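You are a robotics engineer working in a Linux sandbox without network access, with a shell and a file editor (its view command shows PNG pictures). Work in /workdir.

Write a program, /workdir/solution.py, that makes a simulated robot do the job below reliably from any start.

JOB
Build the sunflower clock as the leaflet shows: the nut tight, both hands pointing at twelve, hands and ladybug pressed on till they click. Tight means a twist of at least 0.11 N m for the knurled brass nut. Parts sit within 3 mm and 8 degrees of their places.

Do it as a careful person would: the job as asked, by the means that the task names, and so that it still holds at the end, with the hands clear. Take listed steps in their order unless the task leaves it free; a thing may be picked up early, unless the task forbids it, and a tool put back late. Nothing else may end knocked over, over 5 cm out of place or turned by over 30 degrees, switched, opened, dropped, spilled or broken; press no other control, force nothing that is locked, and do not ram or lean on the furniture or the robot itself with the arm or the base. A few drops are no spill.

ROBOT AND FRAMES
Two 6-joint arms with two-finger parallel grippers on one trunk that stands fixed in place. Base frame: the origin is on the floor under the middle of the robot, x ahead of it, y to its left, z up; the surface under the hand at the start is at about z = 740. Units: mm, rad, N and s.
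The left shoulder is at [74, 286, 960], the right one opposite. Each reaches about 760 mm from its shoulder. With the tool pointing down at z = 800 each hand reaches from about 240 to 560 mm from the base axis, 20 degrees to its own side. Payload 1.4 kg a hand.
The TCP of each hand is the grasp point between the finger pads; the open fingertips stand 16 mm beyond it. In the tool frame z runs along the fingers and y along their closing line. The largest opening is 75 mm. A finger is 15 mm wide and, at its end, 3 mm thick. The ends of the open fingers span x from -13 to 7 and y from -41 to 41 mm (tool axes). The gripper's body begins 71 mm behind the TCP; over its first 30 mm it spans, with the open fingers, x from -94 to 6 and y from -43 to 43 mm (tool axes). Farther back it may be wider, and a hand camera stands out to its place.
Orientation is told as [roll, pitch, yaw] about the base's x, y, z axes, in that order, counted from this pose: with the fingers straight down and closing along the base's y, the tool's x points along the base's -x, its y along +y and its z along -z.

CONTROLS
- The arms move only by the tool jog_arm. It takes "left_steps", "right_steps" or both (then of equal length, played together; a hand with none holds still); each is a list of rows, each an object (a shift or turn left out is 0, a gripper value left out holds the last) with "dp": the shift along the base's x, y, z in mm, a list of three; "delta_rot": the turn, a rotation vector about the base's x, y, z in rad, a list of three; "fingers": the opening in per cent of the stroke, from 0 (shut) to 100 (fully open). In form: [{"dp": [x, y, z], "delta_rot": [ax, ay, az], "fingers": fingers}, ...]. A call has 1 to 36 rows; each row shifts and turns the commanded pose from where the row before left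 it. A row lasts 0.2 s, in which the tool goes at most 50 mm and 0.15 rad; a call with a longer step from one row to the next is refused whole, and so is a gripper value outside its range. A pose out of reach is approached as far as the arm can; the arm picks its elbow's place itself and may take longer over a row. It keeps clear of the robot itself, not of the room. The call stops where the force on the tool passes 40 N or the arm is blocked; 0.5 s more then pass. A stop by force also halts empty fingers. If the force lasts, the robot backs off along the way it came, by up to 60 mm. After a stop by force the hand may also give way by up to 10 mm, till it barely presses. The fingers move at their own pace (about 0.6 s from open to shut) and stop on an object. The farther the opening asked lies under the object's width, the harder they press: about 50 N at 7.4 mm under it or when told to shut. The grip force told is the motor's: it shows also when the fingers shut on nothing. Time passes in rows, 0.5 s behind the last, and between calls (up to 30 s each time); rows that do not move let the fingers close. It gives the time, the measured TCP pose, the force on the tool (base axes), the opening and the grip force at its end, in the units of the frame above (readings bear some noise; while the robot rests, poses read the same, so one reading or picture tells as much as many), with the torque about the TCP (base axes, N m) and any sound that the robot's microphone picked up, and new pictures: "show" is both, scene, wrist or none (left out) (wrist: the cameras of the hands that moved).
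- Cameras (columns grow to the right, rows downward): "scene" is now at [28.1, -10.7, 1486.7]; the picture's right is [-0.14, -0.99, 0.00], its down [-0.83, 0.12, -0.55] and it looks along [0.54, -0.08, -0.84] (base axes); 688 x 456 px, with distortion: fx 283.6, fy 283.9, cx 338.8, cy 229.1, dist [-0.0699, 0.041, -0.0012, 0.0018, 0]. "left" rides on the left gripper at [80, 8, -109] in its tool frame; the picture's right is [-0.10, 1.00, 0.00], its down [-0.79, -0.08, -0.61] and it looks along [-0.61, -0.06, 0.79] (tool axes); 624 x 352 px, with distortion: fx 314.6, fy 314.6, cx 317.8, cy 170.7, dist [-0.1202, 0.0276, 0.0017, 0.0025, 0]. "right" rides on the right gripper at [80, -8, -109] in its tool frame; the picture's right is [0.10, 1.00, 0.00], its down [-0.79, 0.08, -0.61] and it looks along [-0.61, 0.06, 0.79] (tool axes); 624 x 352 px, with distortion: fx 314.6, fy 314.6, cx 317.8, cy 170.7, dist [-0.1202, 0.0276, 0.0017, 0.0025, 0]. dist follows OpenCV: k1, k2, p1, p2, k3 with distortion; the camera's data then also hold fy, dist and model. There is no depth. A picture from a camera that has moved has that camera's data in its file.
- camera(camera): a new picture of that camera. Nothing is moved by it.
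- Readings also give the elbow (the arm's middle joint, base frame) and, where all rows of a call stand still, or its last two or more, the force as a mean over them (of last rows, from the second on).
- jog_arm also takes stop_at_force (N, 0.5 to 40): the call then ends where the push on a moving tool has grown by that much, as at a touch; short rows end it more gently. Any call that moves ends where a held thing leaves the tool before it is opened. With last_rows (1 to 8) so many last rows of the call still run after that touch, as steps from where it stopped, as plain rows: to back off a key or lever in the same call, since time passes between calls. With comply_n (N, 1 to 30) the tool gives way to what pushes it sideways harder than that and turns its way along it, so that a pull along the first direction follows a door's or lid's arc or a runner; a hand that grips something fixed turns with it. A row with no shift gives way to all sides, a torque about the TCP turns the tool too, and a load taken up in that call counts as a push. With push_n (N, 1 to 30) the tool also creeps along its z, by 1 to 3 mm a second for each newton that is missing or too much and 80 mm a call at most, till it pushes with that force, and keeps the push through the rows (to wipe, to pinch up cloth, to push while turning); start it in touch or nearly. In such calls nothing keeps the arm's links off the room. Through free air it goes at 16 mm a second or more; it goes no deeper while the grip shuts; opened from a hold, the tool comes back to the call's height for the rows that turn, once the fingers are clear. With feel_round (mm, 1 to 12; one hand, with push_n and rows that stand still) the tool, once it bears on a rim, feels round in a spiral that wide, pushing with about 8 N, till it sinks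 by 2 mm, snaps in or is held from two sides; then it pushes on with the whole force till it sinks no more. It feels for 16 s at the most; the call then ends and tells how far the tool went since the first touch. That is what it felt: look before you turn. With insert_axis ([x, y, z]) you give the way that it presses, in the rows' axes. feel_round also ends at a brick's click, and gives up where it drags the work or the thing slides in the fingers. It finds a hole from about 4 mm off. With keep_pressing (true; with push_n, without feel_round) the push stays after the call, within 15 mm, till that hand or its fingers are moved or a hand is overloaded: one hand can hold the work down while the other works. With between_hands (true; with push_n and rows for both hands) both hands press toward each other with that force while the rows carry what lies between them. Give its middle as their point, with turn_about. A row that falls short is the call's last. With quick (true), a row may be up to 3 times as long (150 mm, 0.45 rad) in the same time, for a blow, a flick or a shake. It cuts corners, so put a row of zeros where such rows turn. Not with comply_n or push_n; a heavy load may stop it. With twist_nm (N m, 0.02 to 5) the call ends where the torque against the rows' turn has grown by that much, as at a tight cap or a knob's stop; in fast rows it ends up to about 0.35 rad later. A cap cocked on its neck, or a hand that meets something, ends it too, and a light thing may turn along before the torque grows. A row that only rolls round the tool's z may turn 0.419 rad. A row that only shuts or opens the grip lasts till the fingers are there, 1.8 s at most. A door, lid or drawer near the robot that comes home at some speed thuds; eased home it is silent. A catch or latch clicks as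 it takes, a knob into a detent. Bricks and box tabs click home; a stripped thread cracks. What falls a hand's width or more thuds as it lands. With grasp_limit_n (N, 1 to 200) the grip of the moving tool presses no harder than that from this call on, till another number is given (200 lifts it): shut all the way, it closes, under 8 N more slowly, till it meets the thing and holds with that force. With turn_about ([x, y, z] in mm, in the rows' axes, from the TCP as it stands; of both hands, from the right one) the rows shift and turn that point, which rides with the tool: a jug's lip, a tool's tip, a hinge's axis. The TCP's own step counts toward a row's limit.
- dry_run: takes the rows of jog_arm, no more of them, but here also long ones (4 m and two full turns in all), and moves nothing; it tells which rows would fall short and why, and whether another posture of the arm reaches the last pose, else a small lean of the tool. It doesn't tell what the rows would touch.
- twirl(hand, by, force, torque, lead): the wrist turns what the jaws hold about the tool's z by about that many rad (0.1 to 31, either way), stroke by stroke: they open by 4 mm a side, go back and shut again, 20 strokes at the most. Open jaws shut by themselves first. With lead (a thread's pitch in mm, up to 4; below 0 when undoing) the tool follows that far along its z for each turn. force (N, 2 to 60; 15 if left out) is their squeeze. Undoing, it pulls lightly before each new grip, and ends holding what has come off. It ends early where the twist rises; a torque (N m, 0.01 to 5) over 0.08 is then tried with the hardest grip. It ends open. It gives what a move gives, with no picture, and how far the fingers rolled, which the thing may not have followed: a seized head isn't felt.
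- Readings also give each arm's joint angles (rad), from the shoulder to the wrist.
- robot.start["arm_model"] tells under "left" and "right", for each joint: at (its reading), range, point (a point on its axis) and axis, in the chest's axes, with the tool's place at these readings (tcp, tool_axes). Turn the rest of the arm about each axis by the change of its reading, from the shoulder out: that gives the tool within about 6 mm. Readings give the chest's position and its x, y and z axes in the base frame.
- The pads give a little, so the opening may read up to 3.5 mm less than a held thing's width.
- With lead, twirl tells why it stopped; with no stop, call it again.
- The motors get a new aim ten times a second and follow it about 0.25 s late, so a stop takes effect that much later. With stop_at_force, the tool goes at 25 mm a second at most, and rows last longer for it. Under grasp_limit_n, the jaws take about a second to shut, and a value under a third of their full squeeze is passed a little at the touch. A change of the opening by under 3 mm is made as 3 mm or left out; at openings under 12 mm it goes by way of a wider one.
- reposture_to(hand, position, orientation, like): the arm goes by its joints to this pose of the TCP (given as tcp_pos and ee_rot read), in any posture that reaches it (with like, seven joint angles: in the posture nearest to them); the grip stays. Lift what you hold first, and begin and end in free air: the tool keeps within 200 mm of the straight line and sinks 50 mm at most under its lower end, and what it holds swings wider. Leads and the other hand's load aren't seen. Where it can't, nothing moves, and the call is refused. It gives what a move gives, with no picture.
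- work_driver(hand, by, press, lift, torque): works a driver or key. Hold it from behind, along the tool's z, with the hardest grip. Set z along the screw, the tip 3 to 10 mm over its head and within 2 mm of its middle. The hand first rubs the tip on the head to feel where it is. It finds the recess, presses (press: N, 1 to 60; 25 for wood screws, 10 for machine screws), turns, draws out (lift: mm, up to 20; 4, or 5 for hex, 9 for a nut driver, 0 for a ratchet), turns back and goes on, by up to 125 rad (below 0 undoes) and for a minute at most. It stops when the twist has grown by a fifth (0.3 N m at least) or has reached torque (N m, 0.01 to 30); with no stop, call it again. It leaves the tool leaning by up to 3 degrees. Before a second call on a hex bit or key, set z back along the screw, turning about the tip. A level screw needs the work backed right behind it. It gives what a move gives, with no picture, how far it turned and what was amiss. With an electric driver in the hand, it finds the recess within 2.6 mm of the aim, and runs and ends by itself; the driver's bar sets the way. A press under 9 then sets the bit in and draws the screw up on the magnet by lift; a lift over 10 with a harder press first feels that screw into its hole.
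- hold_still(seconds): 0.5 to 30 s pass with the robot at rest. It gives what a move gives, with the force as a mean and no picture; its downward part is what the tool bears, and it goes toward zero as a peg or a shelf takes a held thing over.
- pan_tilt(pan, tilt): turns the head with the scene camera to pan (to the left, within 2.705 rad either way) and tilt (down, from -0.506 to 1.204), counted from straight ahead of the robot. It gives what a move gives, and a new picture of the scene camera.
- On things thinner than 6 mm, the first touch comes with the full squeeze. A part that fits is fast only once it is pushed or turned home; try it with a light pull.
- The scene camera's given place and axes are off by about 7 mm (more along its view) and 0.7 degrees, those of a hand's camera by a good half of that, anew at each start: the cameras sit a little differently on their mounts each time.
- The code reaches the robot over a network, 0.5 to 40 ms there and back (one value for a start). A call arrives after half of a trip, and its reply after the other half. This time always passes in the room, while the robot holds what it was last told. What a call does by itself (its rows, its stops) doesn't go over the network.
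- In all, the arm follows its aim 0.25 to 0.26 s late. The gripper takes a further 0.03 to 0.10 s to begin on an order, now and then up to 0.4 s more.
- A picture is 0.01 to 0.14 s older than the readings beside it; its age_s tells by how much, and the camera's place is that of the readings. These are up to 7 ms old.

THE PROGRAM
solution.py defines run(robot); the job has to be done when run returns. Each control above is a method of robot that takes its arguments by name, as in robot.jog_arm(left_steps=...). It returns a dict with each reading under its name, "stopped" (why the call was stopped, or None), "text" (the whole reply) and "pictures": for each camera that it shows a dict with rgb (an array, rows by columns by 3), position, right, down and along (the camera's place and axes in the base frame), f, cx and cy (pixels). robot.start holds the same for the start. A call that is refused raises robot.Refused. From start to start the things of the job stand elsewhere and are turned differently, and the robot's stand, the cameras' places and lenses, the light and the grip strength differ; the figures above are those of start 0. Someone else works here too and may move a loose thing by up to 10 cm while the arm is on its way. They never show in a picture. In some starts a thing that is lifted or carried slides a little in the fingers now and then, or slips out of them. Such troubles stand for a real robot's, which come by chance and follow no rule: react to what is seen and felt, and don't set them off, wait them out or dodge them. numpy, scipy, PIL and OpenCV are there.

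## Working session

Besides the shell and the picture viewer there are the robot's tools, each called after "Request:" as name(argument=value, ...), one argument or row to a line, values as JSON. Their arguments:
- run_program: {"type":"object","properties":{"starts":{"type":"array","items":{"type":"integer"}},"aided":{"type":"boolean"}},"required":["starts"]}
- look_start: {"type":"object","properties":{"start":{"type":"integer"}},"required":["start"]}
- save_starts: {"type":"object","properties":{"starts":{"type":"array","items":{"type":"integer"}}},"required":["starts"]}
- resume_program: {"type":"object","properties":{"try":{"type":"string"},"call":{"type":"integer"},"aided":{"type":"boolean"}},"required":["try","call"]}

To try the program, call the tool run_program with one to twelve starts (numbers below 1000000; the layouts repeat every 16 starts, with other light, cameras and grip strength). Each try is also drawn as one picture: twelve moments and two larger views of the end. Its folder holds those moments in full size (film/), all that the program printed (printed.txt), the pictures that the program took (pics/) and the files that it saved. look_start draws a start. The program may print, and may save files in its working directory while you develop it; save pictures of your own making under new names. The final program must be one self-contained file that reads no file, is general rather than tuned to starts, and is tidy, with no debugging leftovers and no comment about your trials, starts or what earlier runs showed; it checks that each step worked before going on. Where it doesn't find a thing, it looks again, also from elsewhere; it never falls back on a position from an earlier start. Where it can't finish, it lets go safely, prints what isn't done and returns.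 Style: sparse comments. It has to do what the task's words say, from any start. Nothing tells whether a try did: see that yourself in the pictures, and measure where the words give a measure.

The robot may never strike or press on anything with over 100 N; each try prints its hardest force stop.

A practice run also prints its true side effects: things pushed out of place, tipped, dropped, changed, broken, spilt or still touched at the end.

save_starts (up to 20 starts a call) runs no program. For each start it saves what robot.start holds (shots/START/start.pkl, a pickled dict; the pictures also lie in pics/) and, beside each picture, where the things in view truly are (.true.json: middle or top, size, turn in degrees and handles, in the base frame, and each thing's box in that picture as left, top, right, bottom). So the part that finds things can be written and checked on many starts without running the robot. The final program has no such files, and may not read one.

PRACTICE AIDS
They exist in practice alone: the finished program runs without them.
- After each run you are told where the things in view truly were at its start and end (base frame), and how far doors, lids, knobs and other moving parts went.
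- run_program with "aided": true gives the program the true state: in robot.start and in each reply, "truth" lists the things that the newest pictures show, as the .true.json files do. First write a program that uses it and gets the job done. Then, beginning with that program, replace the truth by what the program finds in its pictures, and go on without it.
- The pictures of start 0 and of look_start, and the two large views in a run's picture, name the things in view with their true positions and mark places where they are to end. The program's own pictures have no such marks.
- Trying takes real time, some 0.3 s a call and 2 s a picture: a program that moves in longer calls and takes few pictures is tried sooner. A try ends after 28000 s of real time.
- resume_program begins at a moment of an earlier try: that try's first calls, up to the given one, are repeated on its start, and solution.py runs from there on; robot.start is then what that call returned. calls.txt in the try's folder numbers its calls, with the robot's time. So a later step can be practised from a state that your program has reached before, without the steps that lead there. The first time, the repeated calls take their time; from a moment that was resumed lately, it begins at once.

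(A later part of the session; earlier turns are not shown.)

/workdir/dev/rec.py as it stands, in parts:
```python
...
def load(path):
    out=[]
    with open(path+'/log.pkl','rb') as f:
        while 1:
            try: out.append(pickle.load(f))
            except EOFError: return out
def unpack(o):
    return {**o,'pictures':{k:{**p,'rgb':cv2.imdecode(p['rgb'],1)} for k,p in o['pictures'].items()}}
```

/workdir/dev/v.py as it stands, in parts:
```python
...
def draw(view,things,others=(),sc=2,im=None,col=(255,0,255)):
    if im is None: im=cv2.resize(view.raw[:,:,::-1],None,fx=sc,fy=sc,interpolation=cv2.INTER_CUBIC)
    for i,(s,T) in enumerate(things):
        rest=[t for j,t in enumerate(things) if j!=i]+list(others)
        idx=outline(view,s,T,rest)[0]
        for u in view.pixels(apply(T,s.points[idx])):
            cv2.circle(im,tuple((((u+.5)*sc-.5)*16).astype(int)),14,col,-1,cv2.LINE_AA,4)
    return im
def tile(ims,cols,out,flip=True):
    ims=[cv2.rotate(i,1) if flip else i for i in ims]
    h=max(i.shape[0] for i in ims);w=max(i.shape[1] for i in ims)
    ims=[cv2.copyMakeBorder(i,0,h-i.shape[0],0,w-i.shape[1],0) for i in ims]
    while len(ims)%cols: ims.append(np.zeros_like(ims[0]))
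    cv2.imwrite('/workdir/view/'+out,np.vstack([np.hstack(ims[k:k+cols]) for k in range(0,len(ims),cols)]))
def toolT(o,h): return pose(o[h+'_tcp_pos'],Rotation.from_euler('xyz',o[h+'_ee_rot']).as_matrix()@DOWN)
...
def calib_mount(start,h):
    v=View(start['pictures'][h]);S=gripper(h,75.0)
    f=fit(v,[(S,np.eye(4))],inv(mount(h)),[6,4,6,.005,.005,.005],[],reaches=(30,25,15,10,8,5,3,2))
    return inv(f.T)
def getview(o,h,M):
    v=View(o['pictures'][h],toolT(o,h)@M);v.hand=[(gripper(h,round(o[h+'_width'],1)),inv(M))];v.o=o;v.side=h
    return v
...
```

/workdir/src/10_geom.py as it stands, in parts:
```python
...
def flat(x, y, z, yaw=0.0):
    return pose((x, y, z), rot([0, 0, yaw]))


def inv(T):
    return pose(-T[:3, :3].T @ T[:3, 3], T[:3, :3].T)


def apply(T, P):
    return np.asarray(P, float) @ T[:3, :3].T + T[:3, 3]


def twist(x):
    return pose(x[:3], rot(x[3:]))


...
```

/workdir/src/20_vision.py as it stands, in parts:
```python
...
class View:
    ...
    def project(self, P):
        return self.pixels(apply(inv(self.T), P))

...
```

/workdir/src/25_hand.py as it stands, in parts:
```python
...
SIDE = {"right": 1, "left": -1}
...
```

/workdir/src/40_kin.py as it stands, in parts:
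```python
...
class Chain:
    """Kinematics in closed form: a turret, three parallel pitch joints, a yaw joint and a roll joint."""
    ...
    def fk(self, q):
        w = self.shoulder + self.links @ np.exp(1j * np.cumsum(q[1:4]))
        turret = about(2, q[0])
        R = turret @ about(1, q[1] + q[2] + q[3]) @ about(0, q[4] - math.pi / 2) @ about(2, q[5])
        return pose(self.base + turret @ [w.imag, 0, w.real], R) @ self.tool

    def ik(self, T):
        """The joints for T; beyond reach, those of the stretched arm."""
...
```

Request:
run_program(
  starts=[4],
  aided=true,
)

```text
start 4: the program ran to its end; ended at 155 s after 88 calls; force stops 0; side effects: none; picture: runs/010_start4/film.png
truly, at the start (base frame, mm): green clock back middle [377.0, -47.0, 758.0], turned -88.0 degrees; black clock movement middle [440.0, -216.0, 772.0], turned -123.0 degrees; orange petal middle [254.0, 196.0, 747.0], turned -89.0 degrees; yellow petal middle [380.0, 326.0, 747.0], turned 63.0 degrees; yellow petal middle [483.0, 350.0, 747.0], turned -170.0 degrees; orange petal middle [287.0, 393.0, 747.0], turned -110.0 degrees; yellow petal middle [312.0, 303.0, 747.0], turned 101.0 degrees; yellow petal middle [324.0, 495.0, 747.0], turned 34.0 degrees; orange petal middle [389.0, 104.0, 747.0], turned 30.0 degrees; yellow petal middle [558.0, 475.0, 747.0], turned 78.0 degrees; orange petal middle [509.0, 241.0, 747.0], turned -131.0 degrees; yellow petal middle [364.0, 215.0, 747.0], turned 22.0 degrees; yellow petal middle [561.0, 154.0, 747.0], turned 20.0 degrees; brown clock dial middle [521.0, -382.0, 771.0], turned -91.0 degrees; green leaf middle [266.0, -247.0, 747.0], turned 80.0 degrees; green leaf middle [357.0, -190.0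, 747.0], turned -94.0 degrees
truly, at the end (base frame, mm): green clock back middle [377.0, -47.0, 758.0], turned -88.0 degrees; black clock movement middle [440.0, -216.0, 772.0], turned -123.0 degrees; orange petal middle [254.0, 196.0, 747.0], turned -89.0 degrees; yellow petal middle [380.0, 326.0, 747.0], turned 63.0 degrees; yellow petal middle [483.0, 350.0, 747.0], turned -170.0 degrees; orange petal middle [287.0, 393.0, 747.0], turned -110.0 degrees; yellow petal middle [312.0, 303.0, 747.0], turned 101.0 degrees; yellow petal middle [324.0, 495.0, 747.0], turned 34.0 degrees; orange petal middle [389.0, 104.0, 747.0], turned 30.0 degrees; yellow petal middle [658.0, 288.0, 747.0], turned 22.0 degrees; yellow petal middle [558.0, 475.0, 747.0], turned 78.0 degrees; orange petal middle [509.0, 241.0, 747.0], turned -131.0 degrees; yellow petal middle [364.0, 215.0, 747.0], turned 22.0 degrees; yellow petal middle [561.0, 154.0, 747.0], turned 20.0 degrees; brown clock dial middle [521.0, -382.0, 771.0], turned -91.0 degrees; green leaf middle [266.0, -247.0, 747.0], turned 80.0 degrees
 ]
mov [ 2.17  3.08  0.24 -2.1   3.99  4.09] [ 3.3  12.34  6.6   6.67  4.5   4.  ]
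skip bug -1.2 -0.45 [547.02 -85.95 776.93]
skip bug -1.2 -0.2 [551.98 -98.71 772.71]
bug [-1.9   2.07 -2.93 -9.   -5.   -0.02] [ 3.3  11.14  5.53  4.54  4.5   4.  ]
bug [-2.04 -0.37 -6.72 -4.4  -2.01  2.93] [ 3.42 11.14  6.18  6.94  4.5   4.24]
bug [-1.8  -0.19 -1.87 -2.44 -4.   -0.9 ] [ 3.66 11.92  6.18  6.94  4.5   4.24]
bug [ -2.19   0.77  -1.69  -0.2  -10.    -0.98] [ 3.45 11.92  7.16  7.32  4.54  4.24]
bug [-0.82 -0.54 -1.68  2.43  0.    0.9 ] [ 3.34 13.57  7.16  7.32  4.54  4.24]
bug [-1.03  0.13 -0.29  0.15 -6.    0.71] [ 3.34 13.57  4.73  4.7   5.1   4.24]
dial [ 2.06 -1.65  1.68  9.57  7.99 -2.68] [ 3.34 13.57  7.15  5.78  5.48  4.24]
dial [-1.06  0.24  0.73 -1.2  -3.    3.92] [ 3.34 12.65  7.25  6.63  5.48  4.24]
dial [2.6  0.01 1.05 3.48 4.   0.87] [ 3.35 12.65  8.1   6.74  4.76  4.24]
dial [-0.84 -0.62 -0.23  6.4  -2.01 -2.93] [ 3.35 12.66  8.07  6.35  4.76  4.24]
dial [-1.08 -0.93 -1.5   1.96 -1.    1.76] [ 3.35 12.66  7.65  4.85  4.76  4.24]
dial [ 0.17  1.66  1.4  -3.2   3.   -0.98] [ 3.35 12.66  7.13  4.16  4.76  4.24]
rack [ 0.58 -2.93  2.86 12.69 -3.99  1.9 ] [ 3.35 11.26  7.13  4.68  4.76  4.24]
rack [-0.99  1.96  0.84 -5.   -0.01  3.  ] [3.97 9.85 7.13 3.36 5.06 4.25]
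rack [ 0.51 -1.77  0.12  6.73  0.99 -3.48] [ 3.95 10.53  7.13  3.36  5.37  4.25]
rack [-0.84 -1.52 -0.06 -0.    2.    3.  ] [ 3.95 10.53  7.76  4.26  5.37  4.25]
rack [ 2.5  -2.11  0.14  0.68  6.    1.88] [ 2.   10.4   7.76  4.26  5.37  4.25]
rack [-0.48 -0.6  -0.26 -2.   -0.    2.  ] [ 2.   10.4   6.49  3.78  5.37  4.25]
rack [ 1.4   0.22  0.22 -0.98  3.    2.82] [2.   9.09 6.49 3.78 5.4  4.25]
rack [-0.5  -0.44  0.14  0.    3.   -2.  ] [2.66 9.09 7.27 4.25 5.4  4.25]
rack [ 1.1  -0.36 -0.63  3.    1.   -0.  ] [3.3  8.68 7.27 4.38 5.4  4.25]
rack [ 0.49  0.77  1.14 -5.    0.   -1.  ] [4.08 8.69 6.27 4.15 5.4  5.19]
skip rack 1.75 -0.35 [ 311.59 -390.47  801.59]
rack [ 0.03  0.22  0.04  0.   -2.    4.  ] [4.58 7.16 6.27 4.63 5.4  5.09]
pin [ -5.41   1.04 -13.18  -1.22   2.     1.84] [4.58 7.31 7.48 6.   5.4  5.09]
pin [ -6.45   1.83 -11.33   3.22  -0.    -1.84] [4.14 8.17 7.48 6.   5.4  5.09]
pin [-1.12  0.02 -0.56  2.61 -4.   -0.91] [2.37 7.53 7.48 5.33 5.4  5.09]
pin [ 0.99  0.39 -0.36 -2.    2.    0.  ] [2.58 7.38 7.41 6.17 5.1  5.09]
back [-0.66 -1.24  0.92  0.87 -2.    1.8 ] [2.58 7.92 7.42 7.02 5.1  5.09]
back [-0.01 -0.56 -2.06  5.    5.   -0.01] [ 2.58 10.02  7.42  7.02  5.1   5.09]
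```

```bash
cd /workdir && cat > dev/t12.py <<'E'
exec(open('/workdir/dev/v.py').read())
sys.path.insert(0,'dev');import rec
L3=rec.load('runs/010_start4');start=rec.unpack(L3[0][4])
M={h:calib_mount(start,h) for h in SIDE}
C={h:Chain(start['arm_model'][h],np.array(start['chest position'])) for h in SIDE}
X=pickle.load(open('dev/cal4.pkl','rb'));FB=flat(426,-45.3,740,np.radians(2));FIX=FB@inv(FB@flat(X[0],X[1],0,X[2]))
_,log=pickle.load(open('runs/004_start4/log.pkl','rb'));_,log2=pickle.load(open('runs/005_start4/log.pkl','rb'))
log3=[(t,rec.unpack(o)) for n,t,name,kw,o in L3[1:] if o['pictures']]
def VC(l,tag):
    vs=[getview(o,list(o['pictures'])[0],M[list(o['pictures'])[0]]) for t,o in l if t==tag and o['pictures']]
    for v in vs:
        k=3 if v.side=='right' else 17;c=C[v.side]
        v.T=FIX@c.fk(c.ik(toolT(v.o,v.side))+X[k:k+6])@twist(X[k+6:k+12])@M[v.side]
    return vs
def zoom(v,P,r=45,sc=5,things=(),ry=None):
    ry=ry or r
    im=draw(v,things,v.hand,sc=sc);c=v.project(np.array(P,float)).astype(int);b=r*sc+400*sc
    im=cv2.copyMakeBorder(im,b,b,b,b,0);return im[b+sc*(c[1]-ry):b+sc*(c[1]+ry),b+sc*(c[0]-r):b+sc*(c[0]+r)]
if sys.argv[1]=='z':
    for t,o in log3:
        if t=='pin': print({k:v for k,v in o.items() if k not in('pictures','truth','text') and not k.startswith('left')})
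    ims=[zoom(v,[440,-216,778],75,3) for v in VC(log3,'mov')[:4]]
    ims+=[zoom(v,[545,-105,750],37,6) for v in VC(log3,'bug')[:4]]
    ims+=[zoom(v,apply(FB,[-170,0,22]),37,6) for v in VC(log3,'pin')[:4]]
    tile(ims,4,'a.png')
    tile([v.raw[:,:,::-1] for v in VC(log3,'dial')[::2]+VC(log3,'rack')[:8:2]+VC(log3,'leaflet')[1:]],3,'b.png')
E
python3 dev/t12.py z
```

```text
{'stopped': None, 't': 128.1, 'right_tcp_pos': [247.7, -33.4, 802.0], 'right_ee_rot': [0.002, -0.398, -0.599], 'right_contact_force': [-0.3, -1.1, 1.6], 'right_moment': [0.01, 0.02, -0.01], 'right_width': 74.9, 'right_grip_force': 0.1, 'right_joint angles': [1.031, 0.424, 0.0, 2.046, 0.696, 1.969, 1.634], 'right_elbow': [126.1, -190.0, 1201.1], 'right hand out of reach, approached as far as the arm can': "row 3 (row 3: the arm would meet the robot's body; short by 8.0 mm and 0.0 rad)", "right joints allow a turn about the tool's z of": [0.349, -2.094], 'chest position': [0.1, -0.0, 960.0], 'chest axes': [[1.0, 0.0, 0.0], [0.0, 1.0, 0.0], [0.0, 0.0, 1.0]], 'head pan, tilt': [0.192, 1.11]}
{'stopped': None, 't': 131.6, 'right_tcp_pos': [238.6, -44.5, 800.7], 'right_ee_rot': [-0.004, -0.4, 0.305], 'right_contact_force': [0.4, -0.1, 1.2], 'right_moment': [-0.05, 0.03, 0.01], 'right_width': 74.9, 'right_grip_force': 0.0, 'right_joint angles': [1.012, 0.258, 0.0, 2.313, 0.262, 1.829, 0.667], 'right_elbow': [105.9, -226.0, 1215.0], 'right hand out of reach, approached as far as the arm can': "row 3 (row 3: the arm would meet the robot's body; short by 8.0 mm and 0.0 rad)", "right joints allow a turn about the tool's z of": [1.047, -0.524], 'chest position': [0.1, -0.0, 960.0], 'chest axes': [[1.0, 0.0, 0.0], [0.0, 1.0, 0.0], [0.0, 0.0, 1.0]], 'head pan, tilt': [0.192, 1.11]}
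{'stopped': None, 't': 135.5, 'right_tcp_pos': [241.7, -61.1, 788.7], 'right_ee_rot': [-0.003, -0.404, 1.204], 'right_contact_force': [-0.3, -0.7, -0.3], 'right_moment': [-0.01, 0.0, -0.01], 'right_width': 74.9, 'right_grip_force': 0.0, 'right_joint angles': [0.897, 0.236, 0.0, 2.424, 0.094, 1.456, -0.283], 'right_elbow': [111.1, -236.0, 1217.0], "right joints allow a turn about the tool's z of": [0.175, -0.349], 'chest position': [0.1, -0.0, 960.0], 'chest axes': [[1.0, 0.0, 0.0], [0.0, 1.0, 0.0], [0.0, 0.0, 1.0]], 'head pan, tilt': [0.192, 1.11]}
{'stopped': None, 't': 139.2, 'right_tcp_pos': [255.3, -70.6, 787.7], 'right_ee_rot': [0.002, -0.398, 1.997], 'right_contact_force': [-1.9, 0.5, 0.0], 'right_moment': [-0.01, 0.02, 0.0], 'right_width': 74.9, 'right_grip_force': 0.2, 'right_joint angles': [0.791, 0.321, 0.0, 2.279, 0.393, 1.201, -1.176], 'right_elbow': [133.0, -226.1, 1209.9], "right joints allow a turn about the tool's z of": [3.491, -0.175], 'chest position': [0.1, -0.0, 960.0], 'chest axes': [[1.0, 0.0, 0.0], [0.0, 1.0, 0.0], [0.0, 0.0, 1.0]], 'head pan, tilt': [0.192, 1.11]}
```

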